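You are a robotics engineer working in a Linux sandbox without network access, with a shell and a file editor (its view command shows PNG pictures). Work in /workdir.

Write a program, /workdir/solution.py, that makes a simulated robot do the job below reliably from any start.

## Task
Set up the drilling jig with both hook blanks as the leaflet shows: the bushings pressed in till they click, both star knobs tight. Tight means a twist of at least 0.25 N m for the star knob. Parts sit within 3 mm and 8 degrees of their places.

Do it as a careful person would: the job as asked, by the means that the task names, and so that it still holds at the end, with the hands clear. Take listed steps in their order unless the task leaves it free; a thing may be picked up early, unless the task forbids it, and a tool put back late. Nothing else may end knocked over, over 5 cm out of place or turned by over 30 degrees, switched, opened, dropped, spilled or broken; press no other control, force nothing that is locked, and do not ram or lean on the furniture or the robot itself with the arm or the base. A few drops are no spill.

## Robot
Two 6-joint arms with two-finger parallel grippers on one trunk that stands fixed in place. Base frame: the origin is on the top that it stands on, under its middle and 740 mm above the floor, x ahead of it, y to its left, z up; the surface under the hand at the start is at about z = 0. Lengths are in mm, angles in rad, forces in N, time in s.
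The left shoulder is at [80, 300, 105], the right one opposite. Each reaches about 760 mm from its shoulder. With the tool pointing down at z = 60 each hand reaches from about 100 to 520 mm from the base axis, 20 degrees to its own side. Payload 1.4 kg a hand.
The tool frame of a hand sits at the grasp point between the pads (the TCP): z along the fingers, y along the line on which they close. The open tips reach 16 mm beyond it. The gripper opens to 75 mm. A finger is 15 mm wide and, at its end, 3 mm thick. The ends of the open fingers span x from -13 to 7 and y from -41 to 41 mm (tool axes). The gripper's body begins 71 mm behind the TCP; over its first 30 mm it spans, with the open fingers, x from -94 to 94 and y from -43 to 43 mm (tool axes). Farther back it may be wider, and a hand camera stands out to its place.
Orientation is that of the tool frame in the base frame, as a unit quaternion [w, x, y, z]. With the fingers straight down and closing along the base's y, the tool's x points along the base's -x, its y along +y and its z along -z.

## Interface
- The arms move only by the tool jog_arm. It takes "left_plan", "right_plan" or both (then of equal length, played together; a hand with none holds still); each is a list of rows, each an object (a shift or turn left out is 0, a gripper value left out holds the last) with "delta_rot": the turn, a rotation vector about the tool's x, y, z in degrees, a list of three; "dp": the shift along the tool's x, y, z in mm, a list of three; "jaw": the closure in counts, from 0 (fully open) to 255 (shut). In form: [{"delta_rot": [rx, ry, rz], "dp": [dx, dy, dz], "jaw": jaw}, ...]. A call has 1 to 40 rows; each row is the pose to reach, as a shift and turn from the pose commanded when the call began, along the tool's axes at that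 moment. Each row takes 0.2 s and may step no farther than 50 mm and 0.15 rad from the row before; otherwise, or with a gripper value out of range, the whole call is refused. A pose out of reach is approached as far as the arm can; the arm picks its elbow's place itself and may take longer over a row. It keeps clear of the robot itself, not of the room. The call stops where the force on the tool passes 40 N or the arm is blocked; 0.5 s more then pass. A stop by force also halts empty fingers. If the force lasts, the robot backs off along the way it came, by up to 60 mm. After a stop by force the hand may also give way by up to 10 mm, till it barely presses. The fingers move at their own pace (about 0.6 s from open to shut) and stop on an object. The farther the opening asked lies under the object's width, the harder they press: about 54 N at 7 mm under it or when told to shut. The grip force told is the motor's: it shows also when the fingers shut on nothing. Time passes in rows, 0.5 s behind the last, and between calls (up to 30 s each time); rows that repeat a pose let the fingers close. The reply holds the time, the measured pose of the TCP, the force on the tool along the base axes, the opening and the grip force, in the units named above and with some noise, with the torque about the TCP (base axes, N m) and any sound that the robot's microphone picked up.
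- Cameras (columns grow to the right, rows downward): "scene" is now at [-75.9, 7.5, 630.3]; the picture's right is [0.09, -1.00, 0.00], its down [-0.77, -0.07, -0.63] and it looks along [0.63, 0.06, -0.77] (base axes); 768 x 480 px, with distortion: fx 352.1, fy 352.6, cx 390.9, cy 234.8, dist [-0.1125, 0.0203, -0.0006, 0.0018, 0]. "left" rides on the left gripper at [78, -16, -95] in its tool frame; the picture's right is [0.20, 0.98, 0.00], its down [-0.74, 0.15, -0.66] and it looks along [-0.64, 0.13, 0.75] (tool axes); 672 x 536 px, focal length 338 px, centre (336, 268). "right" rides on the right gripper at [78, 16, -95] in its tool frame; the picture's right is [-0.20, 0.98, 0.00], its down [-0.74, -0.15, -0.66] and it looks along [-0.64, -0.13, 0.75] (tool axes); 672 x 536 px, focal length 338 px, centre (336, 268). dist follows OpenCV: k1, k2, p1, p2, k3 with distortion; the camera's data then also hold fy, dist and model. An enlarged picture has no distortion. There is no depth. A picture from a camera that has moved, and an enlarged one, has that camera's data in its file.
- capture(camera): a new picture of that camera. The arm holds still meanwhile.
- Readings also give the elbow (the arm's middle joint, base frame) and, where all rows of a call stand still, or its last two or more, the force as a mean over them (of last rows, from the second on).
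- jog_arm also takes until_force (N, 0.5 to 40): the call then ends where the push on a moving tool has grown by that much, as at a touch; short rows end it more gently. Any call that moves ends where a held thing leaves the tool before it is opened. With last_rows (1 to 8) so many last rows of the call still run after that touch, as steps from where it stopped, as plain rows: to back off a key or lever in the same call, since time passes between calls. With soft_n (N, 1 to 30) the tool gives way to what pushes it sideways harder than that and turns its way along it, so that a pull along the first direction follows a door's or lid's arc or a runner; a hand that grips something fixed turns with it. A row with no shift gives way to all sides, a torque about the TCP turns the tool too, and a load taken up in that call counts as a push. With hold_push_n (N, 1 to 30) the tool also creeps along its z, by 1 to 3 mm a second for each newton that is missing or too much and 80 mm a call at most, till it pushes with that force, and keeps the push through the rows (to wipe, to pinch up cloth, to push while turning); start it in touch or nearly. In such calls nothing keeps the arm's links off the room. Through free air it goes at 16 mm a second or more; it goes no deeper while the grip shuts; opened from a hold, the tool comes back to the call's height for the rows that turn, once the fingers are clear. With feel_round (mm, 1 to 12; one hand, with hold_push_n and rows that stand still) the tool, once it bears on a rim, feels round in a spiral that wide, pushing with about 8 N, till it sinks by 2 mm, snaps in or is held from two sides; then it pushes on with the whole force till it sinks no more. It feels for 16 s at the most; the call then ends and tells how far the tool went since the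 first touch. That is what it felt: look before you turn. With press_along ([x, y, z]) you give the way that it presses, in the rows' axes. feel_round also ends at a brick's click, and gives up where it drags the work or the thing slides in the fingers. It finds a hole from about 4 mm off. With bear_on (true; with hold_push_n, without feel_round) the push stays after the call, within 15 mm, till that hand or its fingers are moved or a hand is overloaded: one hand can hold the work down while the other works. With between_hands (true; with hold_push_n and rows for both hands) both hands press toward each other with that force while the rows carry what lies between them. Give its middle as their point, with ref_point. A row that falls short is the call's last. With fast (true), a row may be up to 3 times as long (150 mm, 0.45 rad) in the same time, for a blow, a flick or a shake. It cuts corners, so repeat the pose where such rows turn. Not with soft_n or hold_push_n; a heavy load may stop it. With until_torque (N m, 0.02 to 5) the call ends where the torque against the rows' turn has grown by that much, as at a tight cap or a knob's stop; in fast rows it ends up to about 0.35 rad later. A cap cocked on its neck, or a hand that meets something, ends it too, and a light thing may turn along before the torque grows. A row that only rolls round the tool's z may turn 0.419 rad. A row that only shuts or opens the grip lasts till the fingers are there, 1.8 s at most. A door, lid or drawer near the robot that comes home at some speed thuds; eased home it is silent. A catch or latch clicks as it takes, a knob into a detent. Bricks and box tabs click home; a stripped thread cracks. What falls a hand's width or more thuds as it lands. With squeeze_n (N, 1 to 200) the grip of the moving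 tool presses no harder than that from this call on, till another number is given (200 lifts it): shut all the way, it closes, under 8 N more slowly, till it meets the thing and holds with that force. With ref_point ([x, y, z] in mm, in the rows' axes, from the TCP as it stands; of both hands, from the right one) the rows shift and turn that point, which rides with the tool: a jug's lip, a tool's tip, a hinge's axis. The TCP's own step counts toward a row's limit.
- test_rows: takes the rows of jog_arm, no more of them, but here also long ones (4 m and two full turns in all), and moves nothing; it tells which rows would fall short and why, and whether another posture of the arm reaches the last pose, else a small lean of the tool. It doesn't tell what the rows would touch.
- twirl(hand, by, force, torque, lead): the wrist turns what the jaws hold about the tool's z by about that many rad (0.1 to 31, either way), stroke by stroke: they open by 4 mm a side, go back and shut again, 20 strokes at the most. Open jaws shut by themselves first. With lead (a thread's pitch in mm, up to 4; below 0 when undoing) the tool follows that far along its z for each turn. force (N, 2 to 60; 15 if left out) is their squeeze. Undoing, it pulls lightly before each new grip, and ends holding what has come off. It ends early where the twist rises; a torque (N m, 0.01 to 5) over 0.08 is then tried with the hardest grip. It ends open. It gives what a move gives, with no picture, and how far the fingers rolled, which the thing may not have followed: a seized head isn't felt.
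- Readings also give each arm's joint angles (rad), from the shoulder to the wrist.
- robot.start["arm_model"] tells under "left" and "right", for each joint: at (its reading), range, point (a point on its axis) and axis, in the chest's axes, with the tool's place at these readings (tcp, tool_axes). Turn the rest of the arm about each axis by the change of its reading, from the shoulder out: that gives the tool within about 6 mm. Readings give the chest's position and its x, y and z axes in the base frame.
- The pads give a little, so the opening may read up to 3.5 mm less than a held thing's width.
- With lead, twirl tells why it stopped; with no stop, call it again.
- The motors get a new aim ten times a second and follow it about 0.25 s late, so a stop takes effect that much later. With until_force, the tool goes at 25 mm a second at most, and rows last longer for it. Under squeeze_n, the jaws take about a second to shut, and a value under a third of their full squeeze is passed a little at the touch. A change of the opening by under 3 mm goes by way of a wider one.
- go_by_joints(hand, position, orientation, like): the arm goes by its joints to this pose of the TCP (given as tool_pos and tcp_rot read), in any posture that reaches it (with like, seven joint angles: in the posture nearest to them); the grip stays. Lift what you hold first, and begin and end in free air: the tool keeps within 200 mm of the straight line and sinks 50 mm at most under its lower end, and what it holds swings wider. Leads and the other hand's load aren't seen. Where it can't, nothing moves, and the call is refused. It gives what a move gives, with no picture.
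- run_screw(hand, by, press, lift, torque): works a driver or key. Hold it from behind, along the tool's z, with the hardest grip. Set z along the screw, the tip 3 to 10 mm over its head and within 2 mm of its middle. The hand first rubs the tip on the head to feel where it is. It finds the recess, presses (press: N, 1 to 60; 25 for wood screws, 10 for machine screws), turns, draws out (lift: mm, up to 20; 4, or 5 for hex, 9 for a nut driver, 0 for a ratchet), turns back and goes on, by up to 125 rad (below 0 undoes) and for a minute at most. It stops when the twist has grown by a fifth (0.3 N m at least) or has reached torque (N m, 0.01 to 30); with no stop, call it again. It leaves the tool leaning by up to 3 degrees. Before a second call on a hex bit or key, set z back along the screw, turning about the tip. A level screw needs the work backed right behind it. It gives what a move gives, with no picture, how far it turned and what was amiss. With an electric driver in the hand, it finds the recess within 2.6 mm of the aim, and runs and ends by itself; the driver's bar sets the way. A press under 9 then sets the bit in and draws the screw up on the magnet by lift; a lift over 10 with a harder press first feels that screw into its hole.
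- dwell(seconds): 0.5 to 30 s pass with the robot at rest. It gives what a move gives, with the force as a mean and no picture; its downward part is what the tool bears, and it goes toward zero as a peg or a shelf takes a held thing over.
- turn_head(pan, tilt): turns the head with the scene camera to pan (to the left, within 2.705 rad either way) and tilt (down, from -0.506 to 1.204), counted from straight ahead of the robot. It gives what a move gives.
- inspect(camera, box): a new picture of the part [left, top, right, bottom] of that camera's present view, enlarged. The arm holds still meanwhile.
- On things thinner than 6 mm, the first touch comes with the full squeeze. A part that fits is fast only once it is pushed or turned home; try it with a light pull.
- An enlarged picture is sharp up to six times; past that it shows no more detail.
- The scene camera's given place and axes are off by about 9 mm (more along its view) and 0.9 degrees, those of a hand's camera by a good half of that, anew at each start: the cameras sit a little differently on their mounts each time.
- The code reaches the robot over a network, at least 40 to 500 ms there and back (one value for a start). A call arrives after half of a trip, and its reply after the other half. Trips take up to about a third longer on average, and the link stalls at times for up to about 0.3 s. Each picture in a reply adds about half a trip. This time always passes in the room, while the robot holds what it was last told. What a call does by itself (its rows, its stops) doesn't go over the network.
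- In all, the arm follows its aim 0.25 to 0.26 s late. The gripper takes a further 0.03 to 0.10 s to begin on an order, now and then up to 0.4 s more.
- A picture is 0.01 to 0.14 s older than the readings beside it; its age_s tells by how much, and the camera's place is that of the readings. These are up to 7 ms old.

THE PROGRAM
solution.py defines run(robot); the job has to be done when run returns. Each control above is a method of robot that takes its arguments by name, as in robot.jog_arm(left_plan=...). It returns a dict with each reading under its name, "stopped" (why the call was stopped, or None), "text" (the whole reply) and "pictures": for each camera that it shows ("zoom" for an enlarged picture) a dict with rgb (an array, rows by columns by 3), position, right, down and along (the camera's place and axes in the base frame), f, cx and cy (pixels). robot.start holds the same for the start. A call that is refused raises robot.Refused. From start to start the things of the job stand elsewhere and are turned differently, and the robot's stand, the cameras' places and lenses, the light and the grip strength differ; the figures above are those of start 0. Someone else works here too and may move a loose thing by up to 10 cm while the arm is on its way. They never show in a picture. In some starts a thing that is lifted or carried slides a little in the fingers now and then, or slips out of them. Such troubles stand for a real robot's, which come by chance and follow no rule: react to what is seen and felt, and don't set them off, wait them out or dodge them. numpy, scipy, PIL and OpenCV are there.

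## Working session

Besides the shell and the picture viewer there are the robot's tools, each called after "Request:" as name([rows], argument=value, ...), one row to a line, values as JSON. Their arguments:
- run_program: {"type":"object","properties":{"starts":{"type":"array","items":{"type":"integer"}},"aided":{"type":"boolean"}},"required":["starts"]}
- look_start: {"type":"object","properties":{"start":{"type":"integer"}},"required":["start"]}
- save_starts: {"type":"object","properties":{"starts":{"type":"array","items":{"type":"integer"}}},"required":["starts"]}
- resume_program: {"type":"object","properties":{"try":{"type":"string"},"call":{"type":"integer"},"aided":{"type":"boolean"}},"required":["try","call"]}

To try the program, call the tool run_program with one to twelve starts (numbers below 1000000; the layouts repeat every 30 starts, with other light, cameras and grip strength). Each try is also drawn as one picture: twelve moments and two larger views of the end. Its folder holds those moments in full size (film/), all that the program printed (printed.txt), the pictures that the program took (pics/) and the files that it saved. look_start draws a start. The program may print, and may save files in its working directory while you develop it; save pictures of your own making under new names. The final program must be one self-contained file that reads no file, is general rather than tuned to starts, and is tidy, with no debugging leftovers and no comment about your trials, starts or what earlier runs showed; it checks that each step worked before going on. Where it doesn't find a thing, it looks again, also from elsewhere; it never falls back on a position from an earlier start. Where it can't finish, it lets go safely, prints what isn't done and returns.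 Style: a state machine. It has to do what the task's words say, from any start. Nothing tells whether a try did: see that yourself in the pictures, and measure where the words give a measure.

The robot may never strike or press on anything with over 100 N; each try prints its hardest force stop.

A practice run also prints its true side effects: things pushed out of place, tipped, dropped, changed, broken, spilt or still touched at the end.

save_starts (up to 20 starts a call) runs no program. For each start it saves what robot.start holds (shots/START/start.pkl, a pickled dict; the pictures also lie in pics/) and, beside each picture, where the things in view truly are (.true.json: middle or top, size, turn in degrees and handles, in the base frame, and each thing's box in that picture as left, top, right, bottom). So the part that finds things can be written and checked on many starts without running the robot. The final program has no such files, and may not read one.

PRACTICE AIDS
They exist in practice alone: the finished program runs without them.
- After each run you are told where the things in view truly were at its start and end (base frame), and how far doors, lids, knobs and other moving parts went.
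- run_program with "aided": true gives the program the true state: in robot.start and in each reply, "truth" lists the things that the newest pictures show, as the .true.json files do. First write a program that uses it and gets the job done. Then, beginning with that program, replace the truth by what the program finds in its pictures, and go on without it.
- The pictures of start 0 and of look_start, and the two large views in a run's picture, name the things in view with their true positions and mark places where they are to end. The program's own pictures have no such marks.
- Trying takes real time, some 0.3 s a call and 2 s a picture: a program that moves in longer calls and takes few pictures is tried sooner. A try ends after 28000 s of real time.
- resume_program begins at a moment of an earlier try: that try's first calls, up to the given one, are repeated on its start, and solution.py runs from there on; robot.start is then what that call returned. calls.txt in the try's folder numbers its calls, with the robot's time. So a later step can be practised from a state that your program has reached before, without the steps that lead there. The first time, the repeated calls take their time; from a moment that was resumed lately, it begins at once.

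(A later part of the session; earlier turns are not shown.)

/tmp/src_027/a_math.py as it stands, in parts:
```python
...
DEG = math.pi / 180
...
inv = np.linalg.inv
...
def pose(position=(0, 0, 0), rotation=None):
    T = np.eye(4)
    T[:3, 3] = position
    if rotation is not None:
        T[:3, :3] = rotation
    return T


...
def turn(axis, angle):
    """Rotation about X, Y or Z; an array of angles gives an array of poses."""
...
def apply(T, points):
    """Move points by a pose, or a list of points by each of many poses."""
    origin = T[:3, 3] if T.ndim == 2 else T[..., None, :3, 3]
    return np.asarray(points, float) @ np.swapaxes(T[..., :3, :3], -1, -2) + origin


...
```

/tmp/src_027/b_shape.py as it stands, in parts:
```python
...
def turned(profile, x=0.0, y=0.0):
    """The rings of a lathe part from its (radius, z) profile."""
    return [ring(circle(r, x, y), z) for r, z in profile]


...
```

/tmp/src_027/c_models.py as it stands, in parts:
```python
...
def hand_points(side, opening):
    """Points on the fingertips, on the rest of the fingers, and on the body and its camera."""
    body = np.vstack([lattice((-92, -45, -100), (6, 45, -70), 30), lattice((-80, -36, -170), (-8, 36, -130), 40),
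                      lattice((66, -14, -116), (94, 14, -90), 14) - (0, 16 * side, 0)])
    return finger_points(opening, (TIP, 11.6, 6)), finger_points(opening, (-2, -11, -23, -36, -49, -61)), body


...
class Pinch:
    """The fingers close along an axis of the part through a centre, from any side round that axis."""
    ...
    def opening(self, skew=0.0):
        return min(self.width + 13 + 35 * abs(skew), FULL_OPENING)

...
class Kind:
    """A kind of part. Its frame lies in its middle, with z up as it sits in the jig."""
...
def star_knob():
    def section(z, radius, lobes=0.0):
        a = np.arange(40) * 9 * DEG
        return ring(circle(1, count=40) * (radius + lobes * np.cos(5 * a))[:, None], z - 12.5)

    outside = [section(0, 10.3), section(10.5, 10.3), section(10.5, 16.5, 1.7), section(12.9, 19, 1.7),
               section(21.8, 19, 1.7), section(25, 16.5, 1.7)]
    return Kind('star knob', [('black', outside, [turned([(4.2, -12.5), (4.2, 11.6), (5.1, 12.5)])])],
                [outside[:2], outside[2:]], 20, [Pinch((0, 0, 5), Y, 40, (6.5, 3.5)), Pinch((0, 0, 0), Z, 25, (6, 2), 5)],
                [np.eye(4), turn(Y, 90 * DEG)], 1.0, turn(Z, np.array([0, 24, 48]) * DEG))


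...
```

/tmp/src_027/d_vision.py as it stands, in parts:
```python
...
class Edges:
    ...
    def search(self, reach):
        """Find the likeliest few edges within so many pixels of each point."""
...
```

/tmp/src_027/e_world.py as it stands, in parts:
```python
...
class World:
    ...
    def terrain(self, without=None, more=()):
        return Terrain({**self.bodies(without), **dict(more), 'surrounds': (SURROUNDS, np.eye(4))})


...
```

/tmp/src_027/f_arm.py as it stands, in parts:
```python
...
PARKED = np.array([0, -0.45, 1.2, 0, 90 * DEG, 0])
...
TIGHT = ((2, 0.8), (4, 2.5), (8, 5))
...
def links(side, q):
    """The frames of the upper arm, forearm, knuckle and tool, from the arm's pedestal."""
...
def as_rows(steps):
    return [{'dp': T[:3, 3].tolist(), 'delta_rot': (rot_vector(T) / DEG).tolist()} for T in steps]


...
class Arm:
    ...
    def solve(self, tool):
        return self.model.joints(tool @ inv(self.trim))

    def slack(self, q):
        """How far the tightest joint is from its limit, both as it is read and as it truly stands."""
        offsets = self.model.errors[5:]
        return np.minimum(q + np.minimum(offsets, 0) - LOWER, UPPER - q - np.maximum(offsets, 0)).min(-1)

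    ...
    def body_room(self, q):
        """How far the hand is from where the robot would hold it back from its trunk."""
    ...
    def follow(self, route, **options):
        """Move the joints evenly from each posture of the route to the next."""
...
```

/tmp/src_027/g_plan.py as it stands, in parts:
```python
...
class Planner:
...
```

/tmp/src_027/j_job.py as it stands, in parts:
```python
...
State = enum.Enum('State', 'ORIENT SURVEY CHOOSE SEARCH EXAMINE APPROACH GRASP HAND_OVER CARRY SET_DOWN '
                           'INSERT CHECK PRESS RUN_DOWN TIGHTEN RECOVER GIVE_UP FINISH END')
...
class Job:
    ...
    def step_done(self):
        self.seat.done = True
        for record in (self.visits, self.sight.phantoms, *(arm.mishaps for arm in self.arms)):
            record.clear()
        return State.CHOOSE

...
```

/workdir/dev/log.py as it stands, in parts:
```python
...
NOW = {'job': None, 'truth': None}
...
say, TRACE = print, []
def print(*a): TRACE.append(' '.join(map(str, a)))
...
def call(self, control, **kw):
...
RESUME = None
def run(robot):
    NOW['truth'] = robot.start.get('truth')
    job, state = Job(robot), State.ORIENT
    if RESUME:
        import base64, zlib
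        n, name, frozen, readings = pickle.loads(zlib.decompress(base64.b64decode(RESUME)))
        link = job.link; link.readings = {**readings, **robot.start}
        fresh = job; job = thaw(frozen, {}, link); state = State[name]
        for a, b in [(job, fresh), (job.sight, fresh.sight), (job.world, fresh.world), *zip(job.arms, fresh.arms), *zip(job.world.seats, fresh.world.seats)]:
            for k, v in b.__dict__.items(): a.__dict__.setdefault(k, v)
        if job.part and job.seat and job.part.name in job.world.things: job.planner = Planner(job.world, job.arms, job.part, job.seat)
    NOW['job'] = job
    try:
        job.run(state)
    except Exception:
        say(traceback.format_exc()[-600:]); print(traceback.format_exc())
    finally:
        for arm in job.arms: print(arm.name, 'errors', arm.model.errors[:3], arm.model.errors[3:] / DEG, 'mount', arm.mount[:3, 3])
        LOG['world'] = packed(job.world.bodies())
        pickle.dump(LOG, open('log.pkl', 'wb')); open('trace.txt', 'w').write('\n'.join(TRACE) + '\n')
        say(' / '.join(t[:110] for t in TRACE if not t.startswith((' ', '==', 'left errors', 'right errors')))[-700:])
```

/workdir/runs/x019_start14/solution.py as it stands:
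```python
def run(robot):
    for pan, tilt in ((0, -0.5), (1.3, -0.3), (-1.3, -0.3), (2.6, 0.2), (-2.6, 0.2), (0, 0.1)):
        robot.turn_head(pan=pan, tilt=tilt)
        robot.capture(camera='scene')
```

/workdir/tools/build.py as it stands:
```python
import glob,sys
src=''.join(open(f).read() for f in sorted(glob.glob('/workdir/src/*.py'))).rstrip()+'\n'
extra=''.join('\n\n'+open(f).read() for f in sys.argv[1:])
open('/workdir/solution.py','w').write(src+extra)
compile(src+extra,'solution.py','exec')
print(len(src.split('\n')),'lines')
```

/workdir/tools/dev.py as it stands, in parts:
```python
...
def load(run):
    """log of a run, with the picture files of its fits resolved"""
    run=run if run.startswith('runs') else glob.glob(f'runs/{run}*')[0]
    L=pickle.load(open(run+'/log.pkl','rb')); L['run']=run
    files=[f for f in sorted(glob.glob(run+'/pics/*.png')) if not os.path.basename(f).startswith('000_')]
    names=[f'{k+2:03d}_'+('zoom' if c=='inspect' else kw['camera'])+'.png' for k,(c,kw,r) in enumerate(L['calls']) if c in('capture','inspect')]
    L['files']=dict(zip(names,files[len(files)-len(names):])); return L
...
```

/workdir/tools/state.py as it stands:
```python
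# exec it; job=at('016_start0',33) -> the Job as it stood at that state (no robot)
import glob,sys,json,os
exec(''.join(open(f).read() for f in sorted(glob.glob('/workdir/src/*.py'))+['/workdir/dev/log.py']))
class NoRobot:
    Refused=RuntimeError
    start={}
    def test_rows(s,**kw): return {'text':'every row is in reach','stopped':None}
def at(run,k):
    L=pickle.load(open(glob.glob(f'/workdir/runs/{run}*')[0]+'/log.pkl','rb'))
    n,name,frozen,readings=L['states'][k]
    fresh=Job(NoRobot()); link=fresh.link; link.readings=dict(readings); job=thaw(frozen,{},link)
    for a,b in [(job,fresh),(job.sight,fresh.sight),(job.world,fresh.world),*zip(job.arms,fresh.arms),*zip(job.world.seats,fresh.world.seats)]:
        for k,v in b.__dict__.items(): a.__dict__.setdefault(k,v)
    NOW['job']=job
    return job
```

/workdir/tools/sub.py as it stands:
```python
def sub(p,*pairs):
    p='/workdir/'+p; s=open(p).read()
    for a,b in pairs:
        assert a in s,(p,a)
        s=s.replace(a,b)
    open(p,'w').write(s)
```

View /tmp/m.png

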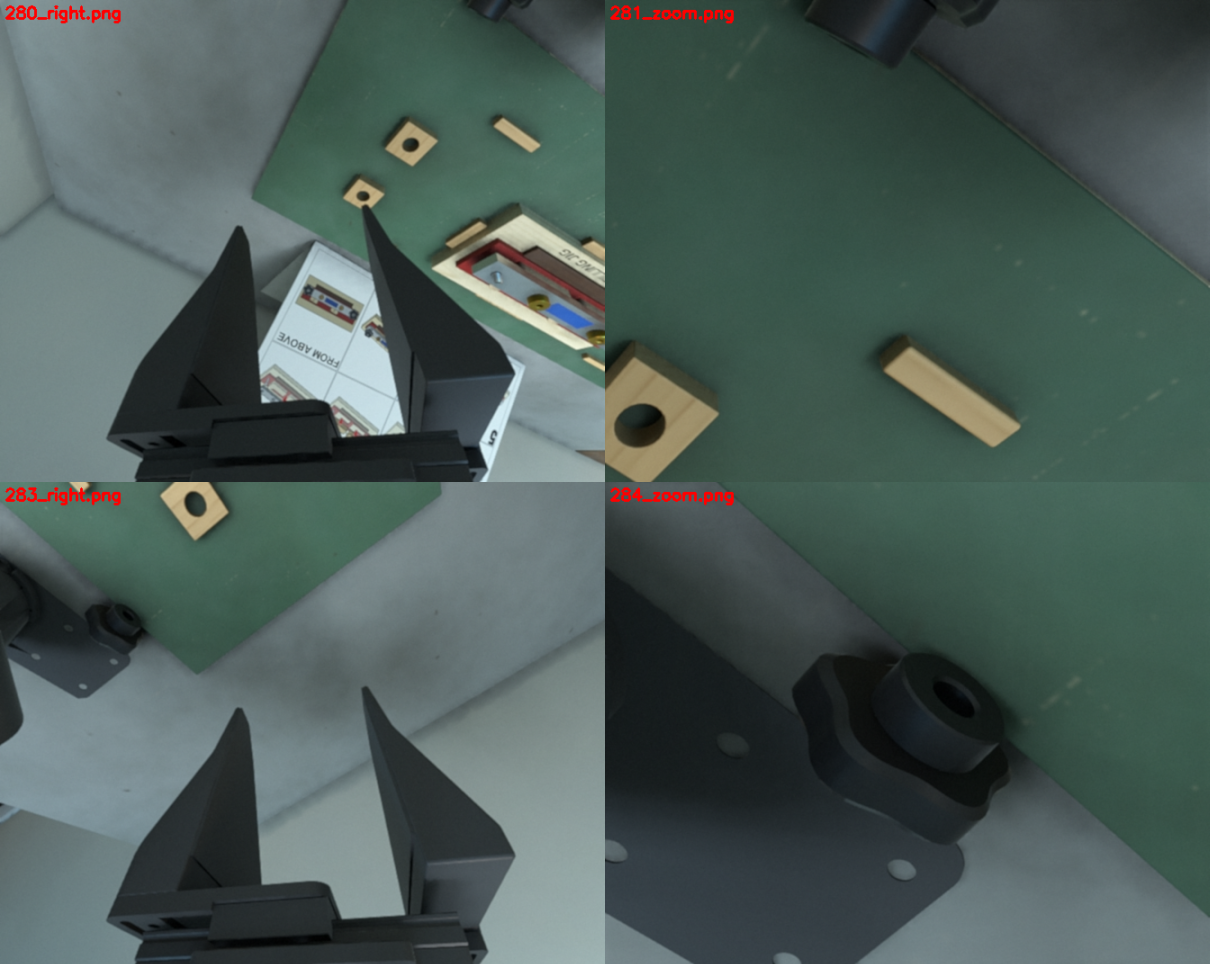

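```bash
cd /workdir; export OMP_NUM_THREADS=1; cat > /tmp/t14.py <<'E'
exec(open('/workdir/tools/state.py').read().split("if __name__")[0])
job=at('027_start14',55); part=job.part; arm=job.arms[1]; kind=KNOB
say(part.pose, arm.model.site[:3,3], arm.model.errors[:3], arm.model.errors[3:]/DEG)
P=Planner(job.world,job.arms,part,job.seat); barred=arm.barred; arm.barred=[]
rows=[]
for skew in P.SKEWS:
  tools=(part.pose@kind.twins)[:,None]@(P.tools@turn(Z,skew))
  for g,grip in enumerate(kind.grips):
    if not np.isfinite(grip.cost): continue
    T=tools[:,g]; q=arm.solve(T); sl=arm.slack(q); br=arm.body_room(q)
    for k in np.flatnonzero((sl>.02)&(-T[:,2,2]>0.2)):
        tool=T[k]; op=grip.pinch.opening(skew)
        room=min(P.terrain.room(apply(tool,p),*m) for p,m in zip(hand_points(-1,op),TIGHT))
        rows.append((br[k],sl[k],room,-tool[2,2],tool[2,1],skew/DEG,grip.pinch.axis,*(q[k]/DEG)))
rows=np.array(rows); rows=rows[rows[:,2]>-2]; say(len(rows))
for r in rows[np.argsort(-rows[:,0])][:40]: say(r.round(2))
say([ (b[:3,3].round(),) for b in barred])
E
python /tmp/t14.py
```

```text
[[   0.11    0.12   -0.99 -137.81]
 [   0.26   -0.96   -0.09 -264.26]
 [  -0.96   -0.25   -0.14   21.06]
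 [   0.      0.      0.      1.  ]] [-197.82 -197.08  105.  ] [ 5.71 -4.49 -1.58] [-0.33 -0.02 -0.12  0.03 -0.6   2.04 -1.43  2.19]
597
[ 21.57   0.23  -0.02   0.71   0.47 -30.     2.   -69.93  17.55 131.55  73.04  76.   -27.5 ]
[ 21.57   0.23  -0.02   0.71   0.47 -30.     2.   -69.93  17.55 131.55  73.04  76.   -27.5 ]
[ 21.57   0.23  -0.02   0.71   0.47 -30.     2.   -69.93  17.55 131.55  73.04  76.   -27.5 ]
[ 21.57   0.23  -0.02   0.71   0.47 -30.     2.   -69.93  17.55 131.55  73.04  76.   -27.5 ]
[ 20.89   0.24   2.97   0.73   0.46 -30.     2.   -69.89  15.9  132.21  72.47  76.11 -27.05]
[ 20.89   0.24   2.97   0.73   0.46 -30.     2.   -69.89  15.9  132.21  72.47  76.11 -27.05]
[ 20.89   0.24   2.97   0.73   0.46 -30.     2.   -69.89  15.9  132.21  72.47  76.11 -27.05]
[ 20.89   0.24   2.97   0.73   0.46 -30.     2.   -69.89  15.9  132.21  72.47  76.11 -27.05]
[ 20.8    0.24   0.56   0.71   0.31 -15.     2.   -72.58  18.69 131.55  72.46  77.69 -14.49]
[ 20.8    0.24   0.56   0.71   0.31 -15.     2.   -72.58  18.69 131.55  72.46  77.69 -14.49]
[ 20.8    0.24   0.56   0.71   0.31 -15.     2.   -72.58  18.69 131.55  72.46  77.69 -14.49]
[ 20.8    0.24   0.56   0.71   0.31 -15.     2.   -72.58  18.69 131.55  72.46  77.69 -14.49]
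[ 20.17   0.25   3.73   0.73   0.31 -15.     2.   -72.58  17.04 132.21  71.91  77.77 -14.12]
[ 20.17   0.25   3.73   0.73   0.31 -15.     2.   -72.58  17.04 132.21  71.91  77.77 -14.12]
[ 20.17   0.25   3.73   0.73   0.31 -15.     2.   -72.58  17.04 132.21  71.91  77.77 -14.12]
[ 20.17   0.25   3.73   0.73   0.31 -15.     2.   -72.58  17.04 132.21  71.91  77.77 -14.12]
[ 20.17   0.25   3.29   0.74   0.45 -30.     2.   -69.85  14.24 132.86  71.92  76.22 -26.6 ]
[ 20.17   0.25   3.29   0.74   0.45 -30.     2.   -69.85  14.24 132.86  71.92  76.22 -26.6 ]
[ 20.17   0.25   3.29   0.74   0.45 -30.     2.   -69.85  14.24 132.86  71.92  76.22 -26.6 ]
[ 20.17   0.25   3.29   0.74   0.45 -30.     2.   -69.85  14.24 132.86  71.92  76.22 -26.6 ]
[ 19.82   0.22  -1.49   0.67   0.14   0.     2.   -75.29  22.47 130.55  73.24  79.4   -2.12]
[ 19.82   0.22  -1.49   0.67   0.14   0.     2.   -75.29  22.47 130.55  73.24  79.4   -2.12]
[ 19.82   0.22  -1.49   0.67   0.14   0.     2.   -75.29  22.47 130.55  73.24  79.4   -2.12]
[ 19.82   0.22  -1.49   0.67   0.14   0.     2.   -75.29  22.47 130.55  73.24  79.4   -2.12]
[ 19.49   0.25   6.91   0.74   0.3  -15.     2.   -72.58  15.38 132.87  71.37  77.85 -13.75]
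[ 19.49   0.25   6.91   0.74   0.3  -15.     2.   -72.58  15.38 132.87  71.37  77.85 -13.75]
[ 19.49   0.25   6.91   0.74   0.3  -15.     2.   -72.58  15.38 132.87  71.37  77.85 -13.75]
[ 19.49   0.25   6.91   0.74   0.3  -15.     2.   -72.58  15.38 132.87  71.37  77.85 -13.75]
[ 19.4    0.25   3.62   0.76   0.44 -30.     2.   -69.79  12.57 133.52  71.38  76.34 -26.14]
[ 19.4    0.25   3.62   0.76   0.44 -30.     2.   -69.79  12.57 133.52  71.38  76.34 -26.14]
[ 19.4    0.25   3.62   0.76   0.44 -30.     2.   -69.79  12.57 133.52  71.38  76.34 -26.14]
[ 19.4    0.25   3.62   0.76   0.44 -30.     2.   -69.79  12.57 133.52  71.38  76.34 -26.14]
[ 19.3    0.23   1.49   0.69   0.14   0.     2.   -75.34  20.84 131.2   72.69  79.45  -1.84]
[ 19.3    0.23   1.49   0.69   0.14   0.     2.   -75.34  20.84 131.2   72.69  79.45  -1.84]
[ 19.3    0.23   1.49   0.69   0.14   0.     2.   -75.34  20.84 131.2   72.69  79.45  -1.84]
[ 19.3    0.23   1.49   0.69   0.14   0.     2.   -75.34  20.84 131.2   72.69  79.45  -1.84]
[ 18.77   0.26   8.55   0.76   0.3  -15.     2.   -72.57  13.71 133.53  70.85  77.94 -13.37]
[ 18.77   0.26   8.55   0.76   0.3  -15.     2.   -72.57  13.71 133.53  70.85  77.94 -13.37]
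[ 18.77   0.26   8.55   0.76   0.3  -15.     2.   -72.57  13.71 133.53  70.85  77.94 -13.37]
[ 18.77   0.26   8.55   0.76   0.3  -15.     2.   -72.57  13.71 133.53  70.85  77.94 -13.37]
[(array([ 62., -66.,  -3.]),), (array([ 47., -67., -79.]),), (array([ 54., -68., -76.]),), (array([ 47., -71., -77.]),)]
```

```bash
cd /workdir; export OMP_NUM_THREADS=1; cat >> /tmp/t14.py <<'E'
qs=np.unique(rows[(rows[:,2]>-1)&(rows[:,0]>-12)].round(2),axis=0); qs=qs[np.argsort(-qs[:,0])]; say(len(qs))
qs=np.vstack([qs[:70],qs[70:][::max(len(qs[70:])//80,1)]])
open('/workdir/dev/probe14.py','w').write('QS=np.array('+repr(qs.tolist())+''')
def run(robot):
    job=Job(robot); NOW['job']=job; link=job.link; left,right=job.arms
    for a in job.arms: a.follow([PARKED])
    out=[]
    for r in QS:
        tool=links(-1,r[7:]*DEG)[-1]
        t=link.call('test_rows',right_plan=as_rows([inv(right.reading)@tool]))['text']; out.append((r,t))
    pickle.dump(out,open('probe.pkl','wb'))
''')
E
python /tmp/t14.py | tail -1; python tools/build.py dev/log.py dev/probe14.py
```

```text
134
2267 lines
```

Request:
run_program(starts=[14])

```text
start 14: the program ran to its end; ended at 38 s after 136 calls; force stops 0; side effects: none; picture: runs/028_start14/film.png
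truly, at the start (base frame, mm): red nest plate middle [258.0, 98.0, 23.0], turned 0.0 degrees; guide bar middle [258.0, -282.0, 24.0], turned 0.0 degrees; hook blank middle [134.0, -41.0, 21.0], turned 92.0 degrees; hook blank middle [229.0, 231.0, 21.0], turned -172.0 degrees; drill bushing middle [279.0, -434.0, 20.0], turned -104.0 degrees; drill bushing middle [369.0, -124.0, 20.0], turned 80.0 degrees; star knob middle [248.0, -385.0, 24.0], turned 179.0 degrees; jig base middle [273.0, -102.0, 41.0], turned -90.0 degrees; jig build board middle [258.0, -102.0, 11.0], turned -90.0 degrees
truly, at the end (base frame, mm): red nest plate middle [258.0, 98.0, 23.0], turned 0.0 degrees; guide bar middle [258.0, -282.0, 24.0], turned 0.0 degrees; hook blank middle [134.0, -41.0, 21.0], turned 92.0 degrees; hook blank middle [229.0, 231.0, 21.0], turned -172.0 degrees; drill bushing middle [279.0, -434.0, 20.0], turned -104.0 degrees; drill bushing middle [369.0, -124.0, 20.0], turned 80.0 degrees; star knob middle [248.0, -385.0, 24.0], turned 179.0 degrees
```

```bash
cd /workdir; python - <<'E'
import pickle,re,numpy as np
np.set_printoptions(precision=2,suppress=True,linewidth=200)
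out=pickle.load(open('runs/028_start14/probe.pkl','rb'))
print(out[0][1]); print([t for r,t in out if 'short' in t][0])
for r,t in out:
    m=re.search(r'short by ([\d.]+) mm and ([\d.]+)',t)
    if 'no clear' not in t or r[0]>17: print(r[[0,2,3,4,5,6]],r[7:].round(),'NO' if 'no clear' in t else 'other' if 'short' in t else 'ok', m.groups() if m else '')
E
```

```text
right hand would fall short: row 1 (row 1: joint 5 at its end (1 is at the shoulder); short by 471.0 mm and 1.85 rad; another posture of the arm reaches the last pose)
right hand would fall short: row 1 (row 1: joint 5 at its end (1 is at the shoulder); short by 471.0 mm and 1.85 rad; another posture of the arm reaches the last pose)
[ 21.57  -0.02   0.71   0.47 -30.     2.  ] [-70.  18. 132.  73.  76. -28.] other ('471.0', '1.85')
[ 20.89   2.97   0.73   0.46 -30.     2.  ] [-70.  16. 132.  72.  76. -27.] other ('471.0', '1.85')
[ 20.8    0.56   0.71   0.31 -15.     2.  ] [-73.  19. 132.  72.  78. -14.] NO ('458.0', '1.885')
[ 20.17   3.29   0.74   0.45 -30.     2.  ] [-70.  14. 133.  72.  76. -27.] NO ('471.0', '1.833')
[ 20.17   3.73   0.73   0.31 -15.     2.  ] [-73.  17. 132.  72.  78. -14.] NO ('456.0', '1.868')
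[ 19.49   6.91   0.74   0.3  -15.     2.  ] [-73.  15. 133.  71.  78. -14.] NO ('455.0', '1.85')
[ 19.4    3.62   0.76   0.44 -30.     2.  ] [-70.  13. 134.  71.  76. -26.] NO ('470.0', '1.815')
[19.3   1.49  0.69  0.14  0.    2.  ] [-75.  21. 131.  73.  79.  -2.] NO ('450.0', '1.955')
[ 18.77   8.55   0.76   0.3  -15.     2.  ] [-73.  14. 134.  71.  78. -13.] NO ('453.0', '1.85')
[18.73  4.48  0.71  0.14  0.    2.  ] [-75.  19. 132.  72.  80.  -2.] NO ('449.0', '1.92')
[ 18.59   3.95   0.78   0.43 -30.     2.  ] [-70.  11. 134.  71.  76. -26.] NO ('470.0', '1.815')
[ 18.52   0.07   0.73   0.46 -30.     2.  ] [-70.  16. 133.  72.  76. -27.] NO ('473.0', '1.85')
[18.12  7.47  0.73  0.14  0.    2.  ] [-75.  18. 133.  72.  80.  -1.] NO ('447.0', '1.902')
[ 18.     8.72   0.78   0.29 -15.     2.  ] [-73.  12. 134.  70.  78. -13.] NO ('447.0', '1.815')
[ 17.87   0.32   0.74   0.45 -30.     2.  ] [-70.  14. 134.  71.  76. -26.] NO ('472.0', '1.833')
[ 17.74   4.3    0.79   0.42 -30.     2.  ] [-70.   9. 135.  70.  77. -25.] NO ('468.0', '1.798')
[ 17.72   0.83   0.73   0.31 -15.     2.  ] [-72.  17. 133.  71.  78. -14.] NO ('458.0', '1.868')
[17.46  7.94  0.74  0.14  0.    2.  ] [-75.  16. 133.  71.  80.  -1.] NO ('447.0', '1.902')
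[ 17.19   8.9    0.79   0.29 -15.     2.  ] [-73.  10. 135.  70.  78. -13.] NO ('447.0', '1.798')
[ 17.18   0.58   0.76   0.44 -30.     2.  ] [-70.  13. 134.  70.  76. -26.] NO ('472.0', '1.815')
[ 17.12   3.94   0.74   0.3  -15.     2.  ] [-72.  15. 134.  70.  78. -14.] NO ('456.0', '1.85')
[11.33  1.22  0.78  0.09 15.    1.  ] [-23.  12. 136.  70.  99. -20.] other ('459.0', '1.99')
[ -1.82   0.52   0.8    0.1  -15.     1.  ] [ -9.   6. 140.  68. 103. -27.] other ('469.0', '2.025')
```

```bash
cd /workdir; export OMP_NUM_THREADS=1; python - <<'E'
exec(open('tools/sub.py').read())
sub('src/c_models.py',("""    return Kind('star knob', [('black', outside, [turned([(4.2, -12.5), (4.2, 11.6), (5.1, 12.5)])])],
                [outside[:2], outside[2:]], 20, [Pinch((0, 0, 5), Y, 40, (6.5, 3.5)), Pinch((0, 0, 0), Z, 25, (6, 2), 5)],
                [np.eye(4), turn(Y, 90 * DEG)], 1.0, turn(Z, np.array([0, 24, 48]) * DEG))
""","""    bore = turned([(4.2, -12.5), (4.2, 11.6), (5.1, 12.5)])
    pinches = [Pinch((0, 0, 5), Y, 40, (6.5, 3.5)), Pinch((0, 0, 0), Z, 25, (6, 2), 5), Pinch((0, 0, 5.2), Z, 14.5, (-11.8,), 8)]
    return Kind('star knob', [('black', outside, [bore])], [outside[:2], outside[2:]], 20,
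                pinches, [np.eye(4), turn(Y, 90 * DEG)], 1.0, turn(Z, np.array([0, 24, 48]) * DEG))
"""))
E
sed -i 's/grip.pinch.axis,\*/grip.pinch.width,*/; s/for r in rows\[np.argsort(-rows\[:,0\])\]\[:40\]: say(r.round(2))/for r in np.unique(rows.round(2),axis=0)[::-1][:25]: say(r)/' /tmp/t14.py; python /tmp/t14.py; python - <<'E'
import pickle,glob,numpy as np,json,re
for n in range(20):
    seen=json.load(open(f'/workdir/shots/{n}/pics/000_scene.true.json'))['things']
    for r in glob.glob(f'/workdir/runs/01[02]_start{n}/log.pkl'): seen=pickle.load(open(r,'rb'))['truth']
    b=[o for o in seen if 'board' in o['name']][0]['centre']
    near=[(o['name'].split()[1],round(min(np.hypot(o['centre'][0]-60,abs(o['centre'][1])-300),np.hypot(o['centre'][0],o['centre'][1])))) for o in seen if o['name'].split()[1] in('blank','knob','bushing')]
    print(n,b[:2],len(near),[x for x in near if x[1]<160])
E
```

```text
[[   0.11    0.12   -0.99 -137.81]
 [   0.26   -0.96   -0.09 -264.26]
 [  -0.96   -0.25   -0.14   21.06]
 [   0.      0.      0.      1.  ]] [-197.82 -197.08  105.  ] [ 5.71 -4.49 -1.58] [-0.33 -0.02 -0.12  0.03 -0.6   2.04 -1.43  2.19]
961
[ 30.79   0.14   1.1    0.65   0.49 -30.    14.5  -72.04  22.56 126.81  77.81  77.26 -30.23]
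[ 30.36   0.15   1.08   0.65   0.33 -15.    14.5  -74.48  23.69 126.76  77.19  78.95 -16.9 ]
[ 30.     0.15   4.54   0.67   0.48 -30.    14.5  -72.05  20.91 127.47  77.25  77.33 -29.85]
[ 29.63   0.16   4.46   0.67   0.32 -15.    14.5  -74.53  22.04 127.42  76.64  79.   -16.59]
[ 29.38   0.15   0.58   0.63   0.14   0.    14.5  -77.03  25.83 126.33  77.37  80.76  -3.88]
[ 29.17   0.16   8.     0.69   0.48 -30.    14.5  -72.06  19.25 128.14  76.69  77.4  -29.47]
[ 28.85   0.17   7.85   0.69   0.32 -15.    14.5  -74.57  20.38 128.09  76.1   79.05 -16.28]
[ 28.73   0.16   4.06   0.65   0.14   0.    14.5  -77.1   24.2  127.    76.83  80.78  -3.65]
[ 28.27   0.17  11.47   0.71   0.47 -30.    14.5  -72.05  17.58 128.81  76.15  77.47 -29.08]
[ 28.03   0.17   7.54   0.67   0.14   0.    14.5  -77.18  22.55 127.67  76.29  80.8   -3.42]
[ 28.01   0.18  11.24   0.71   0.31 -15.    14.5  -74.6   18.71 128.76  75.57  79.1  -15.97]
[ 27.33   0.18  14.26   0.73   0.46 -30.    14.5  -72.04  15.9  129.48  75.62  77.55 -28.69]
[ 27.33   0.14  -0.56   0.61  -0.07  15.    14.5  -79.57  27.33 126.19  77.82  82.66   9.27]
[ 27.27   0.18  11.     0.69   0.14   0.    14.5  -77.25  20.89 128.33  75.77  80.83  -3.18]
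[ 27.13   0.19  14.64   0.73   0.31 -15.    14.5  -74.62  17.03 129.43  75.05  79.16 -15.66]
[ 26.72   0.15   3.05   0.63  -0.06  15.    14.5  -79.67  25.7  126.85  77.28  82.66   9.43]
[ 26.46   0.19  14.24   0.71   0.14   0.    14.5  -77.31  19.22 129.01  75.25  80.85  -2.95]
[ 26.34   0.19  14.77   0.74   0.45 -30.    14.5  -72.01  14.2  130.16  75.09  77.63 -28.29]
[ 26.18   0.2   18.03   0.74   0.3  -15.    14.5  -74.64  15.34 130.11  74.54  79.22 -15.34]
[ 26.06   0.16   6.43   0.65  -0.06  15.    14.5  -79.78  24.06 127.52  76.74  82.66   9.59]
[ 25.59   0.2   16.29   0.73   0.14   0.    14.5  -77.37  17.54 129.68  74.74  80.88  -2.71]
[ 25.34   0.17   9.81   0.67  -0.05  15.    14.5  -79.88  22.41 128.19  76.22  82.65   9.75]
[ 25.3    0.2   15.28   0.76   0.44 -30.    14.5  -71.98  12.5  130.83  74.58  77.72 -27.89]
[ 25.19   0.21  19.88   0.76   0.3  -15.    14.5  -74.65  13.63 130.78  74.04  79.28 -15.02]
[ 24.66   0.2   16.74   0.74   0.14   0.    14.5  -77.43  15.84 130.35  74.25  80.91  -2.47]
[(array([ 62., -66.,  -3.]),), (array([ 47., -67., -79.]),), (array([ 54., -68., -76.]),), (array([ 47., -71., -77.]),)]
223
0 [308.0, 48.0] 6 [('knob', 98)]
1 [358.0, 48.0] 6 [('bushing', 157)]
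2 [258.0, -102.0] 6 [('bushing', 124)]
3 [308.0, -2.0] 6 [('blank', 144), ('bushing', 100)]
4 [358.0, 48.0] 6 []
5 [358.0, -52.0] 6 [('blank', 158)]
6 [308.0, -52.0] 5 [('bushing', 123)]
7 [308.0, -102.0] 6 [('bushing', 159)]
8 [358.0, 48.0] 6 [('bushing', 156)]
9 [358.0, -2.0] 6 []
10 [358.0, -52.0] 5 []
11 [308.0, -102.0] 6 []
12 [358.0, 148.0] 6 []
13 [308.0, -2.0] 6 [('blank', 112), ('knob', 131)]
14 [258.0, -102.0] 6 [('blank', 140), ('knob', 91)]
15 [308.0, -2.0] 6 [('knob', 135)]
16 [358.0, -52.0] 6 []
17 [358.0, 48.0] 6 [('knob', 145)]
18 [258.0, -52.0] 6 [('knob', 101)]
19 [358.0, 148.0] 6 [('blank', 141)]
```

```bash
cd /workdir; export OMP_NUM_THREADS=1; cat > dev/knobs.py <<'E'
# ---- development only: just set the two knobs onto their studs
_orient = Job.orient
def orient(self):
    for seat in self.world.seats[:6]: seat.done = True
    return _orient(self)
Job.orient = orient
Job.run_down = lambda self: self.step_done()
Job.tighten = lambda self: State.FINISH
E
python tools/build.py dev/log.py dev/knobs.py
```

```text
2268 lines
```

Request:
run_program(starts=[14,44,74,32])

```text
start 14: the program ran to its end; ended at 297 s after 105 calls; force stops 0; side effects: none; picture: runs/029_start14/film.png
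truly, at the start (base frame, mm): red nest plate middle [258.0, 98.0, 23.0], turned 0.0 degrees; guide bar middle [258.0, -282.0, 24.0], turned 0.0 degrees; hook blank middle [134.0, -41.0, 21.0], turned 92.0 degrees; hook blank middle [229.0, 231.0, 21.0], turned -172.0 degrees; drill bushing middle [279.0, -434.0, 20.0], turned -104.0 degrees; drill bushing middle [369.0, -124.0, 20.0], turned 80.0 degrees; star knob middle [248.0, -385.0, 24.0], turned 179.0 degrees; jig base middle [273.0, -102.0, 41.0], turned -90.0 degrees; jig build board middle [258.0, -102.0, 11.0], turned -90.0 degrees
truly, at the end (base frame, mm): red nest plate middle [258.0, 98.0, 23.0], turned 0.0 degrees; guide bar middle [258.0, -282.0, 24.0], turned 0.0 degrees; hook blank middle [134.0, -41.0, 21.0], turned 92.0 degrees; hook blank middle [229.0, 231.0, 21.0], turned -171.0 degrees; drill bushing middle [279.0, -434.0, 20.0], turned -104.0 degrees; star knob middle [121.0, -367.0, 21.0], turned 59.0 degrees; drill bushing middle [369.0, -124.0, 20.0], turned 80.0 degrees; star knob middle [269.0, -4.0, 78.0], turned 154.0 degrees
examine: no hand can get over the star knob / examine: no hand can get over the star knob / examine: no hand can get over the star knob / examine: no hand can get over the star knob / examine: no hand can get over the star knob / examine: no hand can get over the star knob / examine: no hand can get over the star knob / examine: no hand can get over the star knob / examine: no hand can get over the star knob / examine: no hand can get over the star knob / examine: no hand can get over the star knob / examine: no hand can get over the star knob / examine: no hand can get over the star knob / Not done: the left knob is not tight; the right knob is not in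 place.

start 44: the program ran to its end; ended at 441 s after 129 calls; force stops 0; side effects: none; picture: runs/029_start44/film.png
truly, at the start (base frame, mm): red nest plate middle [258.0, 98.0, 23.0], turned 0.0 degrees; guide bar middle [258.0, -282.0, 24.0], turned 0.0 degrees; hook blank middle [134.0, -41.0, 21.0], turned 92.0 degrees; hook blank middle [229.0, 231.0, 21.0], turned -172.0 degrees; drill bushing middle [279.0, -434.0, 20.0], turned -104.0 degrees; drill bushing middle [369.0, -124.0, 20.0], turned 80.0 degrees; star knob middle [248.0, -385.0, 24.0], turned 179.0 degrees; jig base middle [273.0, -102.0, 41.0], turned -90.0 degrees; jig build board middle [258.0, -102.0, 11.0], turned -90.0 degrees
truly, at the end (base frame, mm): red nest plate middle [258.0, 98.0, 23.0], turned 0.0 degrees; guide bar middle [258.0, -282.0, 24.0], turned 0.0 degrees; hook blank middle [134.0, -41.0, 21.0], turned 92.0 degrees; hook blank middle [229.0, 231.0, 21.0], turned -171.0 degrees; drill bushing middle [279.0, -434.0, 20.0], turned -104.0 degrees; star knob middle [121.0, -367.0, 21.0], turned 59.0 degrees; drill bushing middle [369.0, -124.0, 20.0], turned 80.0 degrees; star knob middle [268.0, -4.0, 78.0], turned 154.0 degrees
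examine: no hand can get over the star knob / approach: the star knob is not where it was seen / examine: no hand can get over the star knob / examine: no hand can get over the star knob / examine: no hand can get over the star knob / examine: no hand can get over the star knob / examine: no hand can get over the star knob / examine: no hand can get over the star knob / examine: no hand can get over the star knob / examine: no hand can get over the star knob / examine: no hand can get over the star knob / examine: no hand can get over the star knob / Not done: the left knob is not tight; the right knob is not in place.

start 74: the program ran to its end; ended at 361 s after 103 calls; force stops 0; side effects: none; picture: runs/029_start74/film.png
truly, at the start (base frame, mm): red nest plate middle [258.0, 98.0, 23.0], turned 0.0 degrees; guide bar middle [258.0, -282.0, 24.0], turned 0.0 degrees; hook blank middle [134.0, -41.0, 21.0], turned 92.0 degrees; hook blank middle [229.0, 231.0, 21.0], turned -172.0 degrees; drill bushing middle [279.0, -434.0, 20.0], turned -104.0 degrees; drill bushing middle [369.0, -124.0, 20.0], turned 80.0 degrees; star knob middle [248.0, -385.0, 24.0], turned 179.0 degrees; jig base middle [273.0, -102.0, 41.0], turned -90.0 degrees; jig build board middle [258.0, -102.0, 11.0], turned -90.0 degrees
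truly, at the end (base frame, mm): red nest plate middle [258.0, 98.0, 23.0], turned 0.0 degrees; guide bar middle [258.0, -282.0, 24.0], turned 0.0 degrees; hook blank middle [134.0, -41.0, 21.0], turned 92.0 degrees; hook blank middle [229.0, 231.0, 21.0], turned -171.0 degrees; drill bushing middle [279.0, -434.0, 20.0], turned -104.0 degrees; star knob middle [121.0, -367.0, 21.0], turned 59.0 degrees; drill bushing middle [369.0, -124.0, 20.0], turned 80.0 degrees; star knob middle [268.0, -3.0, 78.0], turned 155.0 degrees
examine: no hand can get over the star knob / examine: no hand can get over the star knob / examine: no hand can get over the star knob / examine: no hand can get over the star knob / examine: no hand can get over the star knob / examine: no hand can get over the star knob / examine: no hand can get over the star knob / examine: no hand can get over the star knob / examine: no hand can get over the star knob / examine: no hand can get over the star knob / examine: no hand can get over the star knob / examine: no hand can get over the star knob / examine: no hand can get over the star knob / Not done: the left knob is not tight; the right knob is not in place.

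start 32: the program ran to its end; ended at 219 s after 108 calls; force stops 0; side effects: none; picture: runs/029_start32/film.png
truly, at the start (base frame, mm): red nest plate middle [258.0, 98.0, 23.0], turned 0.0 degrees; guide bar middle [258.0, -282.0, 24.0], turned 0.0 degrees; hook blank middle [217.0, 269.0, 10.0], turned -8.0 degrees; hook blank middle [380.0, -13.0, 21.0], turned -125.0 degrees; drill bushing middle [367.0, -133.0, 20.0], turned 62.0 degrees; star knob middle [215.0, -476.0, 19.0], turned 3.0 degrees; drill bushing middle [164.0, -232.0, 20.0], turned 177.0 degrees; star knob middle [322.0, -465.0, 13.0], turned 59.0 degrees; drilling jig leaflet middle [528.0, -102.0, 133.0], turned -90.0 degrees; jig base middle [273.0, -102.0, 41.0], turned -90.0 degrees; jig build board middle [258.0, -102.0, 11.0], turned -90.0 degrees
truly, at the end (base frame, mm): red nest plate middle [258.0, 98.0, 23.0], turned 0.0 degrees; guide bar middle [258.0, -282.0, 24.0], turned 0.0 degrees; hook blank middle [217.0, 269.0, 10.0], turned -8.0 degrees; hook blank middle [379.0, -13.0, 21.0], turned -125.0 degrees; drill bushing middle [367.0, -133.0, 20.0], turned 62.0 degrees; star knob middle [268.0, -201.0, 78.0], turned 72.0 degrees; drill bushing middle [164.0, -232.0, 20.0], turned 177.0 degrees; star knob middle [269.0, -5.0, 78.0], turned -121.0 degrees
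Not done: the left knob is not tight; the right knob is not tight.
```

```bash
cd /workdir; for r in 14 44 74; do echo "--- $r"; awk '/SEARCH/{f=1} f' runs/029_start$r/trace.txt | grep -v ' base sup' | sed -E "s/ +/ /g; s/right hand would fall short: row 1 \(row 1://" | cut -c1-190 | awk '/examine: no hand/{c++} c<2' | grep -v 'zoom.png [a-z ]* [a-z]* [0-9.]*s$' | head -42; done
```

```text
--- 14
== [10] call 43 t99 SEARCH right knob 
 #44 t103.4 jog_a r n15 tool [ -42.57 -305.54 191.48] F [0.7, 0.1, 1.0] Tz -0.03 w 53.1 0.0 
 fit257 046_right.png board sup 0.84 n516 [ 1.62 -0.23 -0.42] [-0.17 0.08 0. ] 0.1s
 find17 046_right.png star knob black 0.0s
 #46 t108.8 jog_a r n20 tool [ -43.89 -307.23 190. ] F [0.6, 0.2, 1.6] Tz 0.1 w 53.1 0.2 
 fit258 048_right.png board sup 0.91 n198 [0.4 0.74 0.4 ] [ 0.07 -0.5 -0.1 ] 0.1s
 find18 048_right.png star knob black 1.6s | 0.57 [-139.5 -263.2 28.6] t72 y43
 find19 049_zoom.png star knob black 2.9s | 0.55 [-134. -263.8 28.6] t102 y51
== [11] call 48 t109 CHOOSE right knob 
== [12] call 48 t109 APPROACH right knob right lean -42 skew 0 pinch (0, 0, 5) 1 SEAT
 #49 test  the arm would mee ... with the tool turned by [0.192, 0.14, -0.105] rad about the base axes)
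 #50 test every row is in reach ... every row is in reach
 #51 test every row is in reach ... every row is in reach
 #52 t118.8 jog_a r n15 tool [ -96.91 -291.93 105.02] F [0.2, 1.0, 0.5] Tz -0.02 w 53.1 0.0 
 fit298 054_right.png board sup 0.90 n186 [-1.97 0.4 0.96] [-0. 0.65 0.25] 0.1s
 find20 054_right.png star knob black 2.0s | 0.53 [-143.4 -263.4 16.8] t18 y-11
 find21 055_zoom.png star knob black 2.5s | 0.36 [-143.3 -263.3 20.2] t31 y39
 misfit [229.7 -35.2]
 #55 test  the arm would mee ... .0 mm and 0.576 rad; no clear posture reaches the last pose from here)
 #56 test  the arm would mee ... .0 mm and 0.262 rad; no clear posture reaches the last pose from here)
 #57 test every row is in reach ... every row is in reach
 #58 test  the arm would mee ... 8.0 mm and 0.07 rad; no clear posture reaches the last pose from here)
 #59 test  the arm would mee ... .0 mm and 0.506 rad; no clear posture reaches the last pose from here)
 #60 test every row is in reach ... every row is in reach
 #61 test  the arm would mee ... .0 mm and 0.122 rad; no clear posture reaches the last pose from here)
 #62 test  the arm would mee ... .0 mm and 0.908 rad; no clear posture reaches the last pose from here)
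== [13] call 62 t119 EXAMINE right knob 
examine: no hand can get over the star knob
== [14] call 62 t119 RECOVER right knob 
 #63 t127.8 jog_a r n1 tool [ -95.14 -292.44 103.97] F [-1.5, 0.4, -0.7] Tz -0.01 w 65.1 0.0 
 #64 t129.3 jog_a r n4 tool [ -95.06 -287.82 129.65] F [0.3, 0.4, -0.8] Tz 0.04 w 65.1 0.1 
== [15] call 64 t129 SURVEY right knob 
 #65 test every row is in reach ... every row is in reach
 #66 t134.7 jog_a r n22 tool [ 32.34 -192.05 701.6 ] F [-0.6, 0.8, 1.2] Tz -0.03 w 75.0 0.1 
 find22 068_zoom.png nest plate red 1.2s | 0.82 [ 1.9 200.5 23. ] t0 y-0
 find23 069_zoom.png nest plate red 1.2s | 0.84 [ 1.9 200.5 23. ] t0 y-0
 find25 068_zoom.png hook blank blank 0.7s | 0.99 [-122.5 62. 20.3] t0 y92 | 0.93 [-26.3 333.5 20.5] t0 y-172
 find26 069_zoom.png hook blank blank 0.8s | 0.98 [-123.3 61.8 22.7] t6 y91 | 0.37 [ -67.5 -171.5 40.6] t82 y-176
 find27 070_zoom.png hook blank blank 0.6s | 0.46 [-121.4 62.6 20.4] t0 y90 | 0.35 [ -66.4 -172.3 38.7] t83 y-178
 find29 069_zoom.png guide bar blue 1.3s | 0.94 [ 0.6 -180.2 23.9] t0 y-0
 find30 070_zoom.png guide bar blue 1.0s | 0.97 [ 0.5 -180. 24.1] t0 y-0
 find31 068_zoom.png drill bushing brass 0.3s | 0.90 [111.6 -22.1 19.9] t0 y-0
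--- 44
== [10] call 44 t97 SEARCH right knob 
 #45 t100.9 jog_a r n15 tool [ -45.63 -306.48 188.4 ] F [1.7, 0.2, 1.4] Tz -0.02 w 53.4 0.1 
 fit293 047_right.png board sup 0.91 n483 [ 1.64 -0.54 0.16] [-0.32 0.06 0.01] 0.1s
 find17 047_right.png star knob black 0.0s
 #47 t106.1 jog_a r n20 tool [ -41.2 -307.77 191.68] F [2.4, -0.1, 1.3] Tz 0.02 w 53.4 0.0 
 fit294 049_right.png board sup 0.93 n174 [-0.6 0.2 0.03] [ 0.11 -0.45 -0.06] 0.1s
 find18 049_right.png star knob black 1.6s | 0.61 [-137. -264.7 21.9] t102 y50
 find19 050_zoom.png star knob black 3.0s | 0.69 [-134.2 -263.8 28.1] t99 y59
== [11] call 49 t106 CHOOSE right knob 
== [12] call 49 t106 APPROACH right knob right lean -21 skew 0 pinch (0, 0, 5) 1 GROUND
 #50 test  the arm would mee ... .0 mm and 0.052 rad; no clear posture reaches the last pose from here)
 #51 test every row is in reach ... every row is in reach
 #52 test every row is in reach ... every row is in reach
 #53 t122.7 jog_a r n17 tool [-104.21 -294.89 104.71] F [-1.7, -1.2, 0.1] Tz -0.05 w 53.4 0.0 
 fit334 055_right.png board sup 0.84 n259 [-1.65 0.38 0.86] [0.14 0.64 0.22] 0.1s
 find20 055_right.png star knob black 2.1s | 0.66 [-137.7 -264.7 21.7] t99 y52
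 find21 056_zoom.png star knob black 2.5s | 0.59 [-137.9 -264.6 20.2] t98 y-74
 misfit [256.8 -8.7]
 #56 test  the arm would mee ... .0 mm and 0.663 rad; no clear posture reaches the last pose from here)
 #57 test  the arm would mee ... .0 mm and 0.628 rad; no clear posture reaches the last pose from here)
 #58 test every row is in reach ... every row is in reach
 #59 test every row is in reach ... every row is in reach
== [13] call 59 t123 APPROACH right knob right lean -39 skew 15 pinch (0, 0, 5) 1 GROUND
 #60 test every row is in reach ... every row is in reach
 #61 test every row is in reach ... every row is in reach
 #62 t130.1 jog_a r n3 tool [-109.73 -296.04 97.31] F [-1.8, 1.6, -1.3] Tz 0.03 w 62.4 0.0 
 fit377 064_right.png board sup 0.93 n100 [-2.13 -0.84 1.4 ] [0.29 0.02 0.17] 0.1s
 find22 064_right.png star knob black 2.9s | 0.74 [-137.4 -264.7 21.4] t99 y-79 | 0.67 [-137.4 -264.7 21.4] t99 y-79
 find23 065_zoom.png star knob black 2.6s | 0.68 [-137.2 -264.7 21.3] t98 y-80
 misfit [255.6 -8.4]
 #65 test  the arm would mee ... oes with the tool turned by [0.0, 0.262, 0.0] rad about the base axes)
 #66 test  the arm would mee ... with the tool turned by [0.384, 0.279, 0.209] rad about the base axes)
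 #67 test  the arm would mee ... .0 mm and 0.908 rad; no clear posture reaches the last pose from here)
== [14] call 67 t130 EXAMINE right knob 
examine: no hand can get over the star knob
== [15] call 67 t130 RECOVER right knob 
 #68 t137.9 jog_a r n1 tool [-107.53 -294.75 96.39] F [-0.8, -1.5, -0.1] Tz 0.03 w 74.4 0.0 
 #69 t139.4 jog_a r n4 tool [-109.18 -294.26 121.08] F [0.5, 1.0, -1.4] Tz -0.01 w 74.4 0.1 
== [16] call 69 t139 SURVEY right knob 
 #70 test every row is in reach ... every row is in reach
 #71 t144.5 jog_a r n22 tool [ 27.24 -200.86 703.38] F [-0.5, 0.6, -1.9] Tz 0.0 w 74.4 0.1 
 find24 073_zoom.png nest plate red 1.2s | 0.86 [ 0.5 200.6 23.1] t0 y-0
--- 74
== [10] call 43 t99 SEARCH right knob 
 #44 t104.0 jog_a r n15 tool [ -43.18 -306.4 194.35] F [1.4, 0.7, 2.7] Tz 0.01 w 53.2 0.1 
 fit221 046_right.png board sup 0.92 n441 [ 1.27 -0.26 0.05] [-0.26 0.42 0.01] 0.1s
 find17 046_right.png star knob black 0.0s
 #46 t109.5 jog_a r n20 tool [ -43.99 -308.12 188.75] F [0.3, 0.6, -0.6] Tz 0.02 w 53.2 0.0 
 fit222 048_right.png board sup 0.92 n157 [-0.64 1.08 -0.09] [ 0.02 -0.78 0. ] 0.1s
 find18 048_right.png star knob black 1.6s | 0.60 [-131.3 -263.2 33.4] t121 y24
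 find19 049_zoom.png star knob black 2.8s | 0.67 [-137.4 -264.8 21.5] t99 y59
== [11] call 48 t110 CHOOSE right knob 
== [12] call 48 t110 APPROACH right knob right lean -39 skew 0 pinch (0, 0, 0) 2 GROUND
 #49 test  the arm would mee ... ith the tool turned by [-0.087, 0.227, 0.105] rad about the base axes)
 #50 test every row is in reach ... every row is in reach
 #51 test every row is in reach ... every row is in reach
 #52 t125.2 jog_a r n7 tool [-112.11 -302.68 95.04] F [0.4, -0.4, 2.2] Tz -0.04 w 38.4 0.1 
 fit262 054_right.png board sup 0.90 n275 [ 0.34 2.58 -0.19] [ 0.8 -0.34 -0.03] 0.1s
 find20 054_right.png star knob black 5.6s | 0.64 [-138. -265.2 21.6] t99 y48 | 0.60 [-138. -265.2 21.6] t99 y48 | 0.56 [-138. -265.2 21.6] t99 y48
 find21 055_zoom.png star knob black 2.7s | 0.58 [-139.3 -265.4 20.9] t97 y-79
 misfit [257.9 -8.3]
 #55 test  the arm would mee ... .0 mm and 0.244 rad; no clear posture reaches the last pose from here)
 #56 test every row is in reach ... every row is in reach
 #57 test  the arm would mee ... .0 mm and 0.209 rad; no clear posture reaches the last pose from here)
 #58 test  the arm would mee ... .0 mm and 0.175 rad; no clear posture reaches the last pose from here)
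 #59 test  the arm would mee ... .0 mm and 0.401 rad; no clear posture reaches the last pose from here)
 #60 test  the arm would mee ... .0 mm and 0.419 rad; no clear posture reaches the last pose from here)
== [13] call 60 t125 EXAMINE right knob 
examine: no hand can get over the star knob
== [14] call 60 t125 RECOVER right knob 
 #61 t138.2 jog_a r n1 tool [-112.12 -305.14 95.01] F [-0.2, 0.4, 0.6] Tz -0.02 w 50.2 0.1 
 #62 t139.7 jog_a r n4 tool [-119.94 -305.77 120.02] F [-0.5, 2.0, -1.5] Tz -0.02 w 50.2 0.1 
== [15] call 62 t140 SURVEY right knob 
 #63 test every row is in reach ... every row is in reach
 #64 t145.7 jog_a r n23 tool [ 29.61 -197.47 703.07] F [-0.3, 0.1, 1.9] Tz 0.0 w 74.9 0.1 
 find22 066_zoom.png nest plate red 1.2s | 0.86 [ 0.6 200.7 23.1] t0 y-0
 find23 067_zoom.png nest plate red 1.2s | 0.84 [ 0.7 200.8 22.9] t0 y-0
 find25 066_zoom.png hook blank blank 0.7s | 0.98 [-123.4 61.4 20.3] t0 y92 | 0.94 [-28. 333.9 20.4] t0 y-171
 find26 067_zoom.png hook blank blank 0.8s | 0.98 [-123.6 61.2 20.5] t0 y91 | 0.34 [ -68.5 -173.6 36.3] t82 y-178
 find27 068_zoom.png hook blank blank 0.6s | 0.45 [-106.7 62. 20.3] t180 y92 | 0.35 [ -67.2 -172.2 39.3] t82 y-178
 find29 067_zoom.png guide bar blue 1.3s | 0.94 [ 0.7 -180. 24. ] t0 y180
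 find30 068_zoom.png guide bar blue 1.0s | 0.95 [ 0.7 -180.1 24. ] t0 y180
 find31 066_zoom.png drill bushing brass 0.2s | 0.73 [111.7 -21.6 20. ] t0 y-0
 find32 067_zoom.png drill bushing brass 0.3s | 0.86 [111.6 -21.8 19.9] t0 y2
 find33 068_zoom.png drill bushing brass 0.6s | 0.93 [ 21.6 -332.2 19.9] t0 y3 | 0.86 [111.4 -21.7 20.1] t0 y3
```

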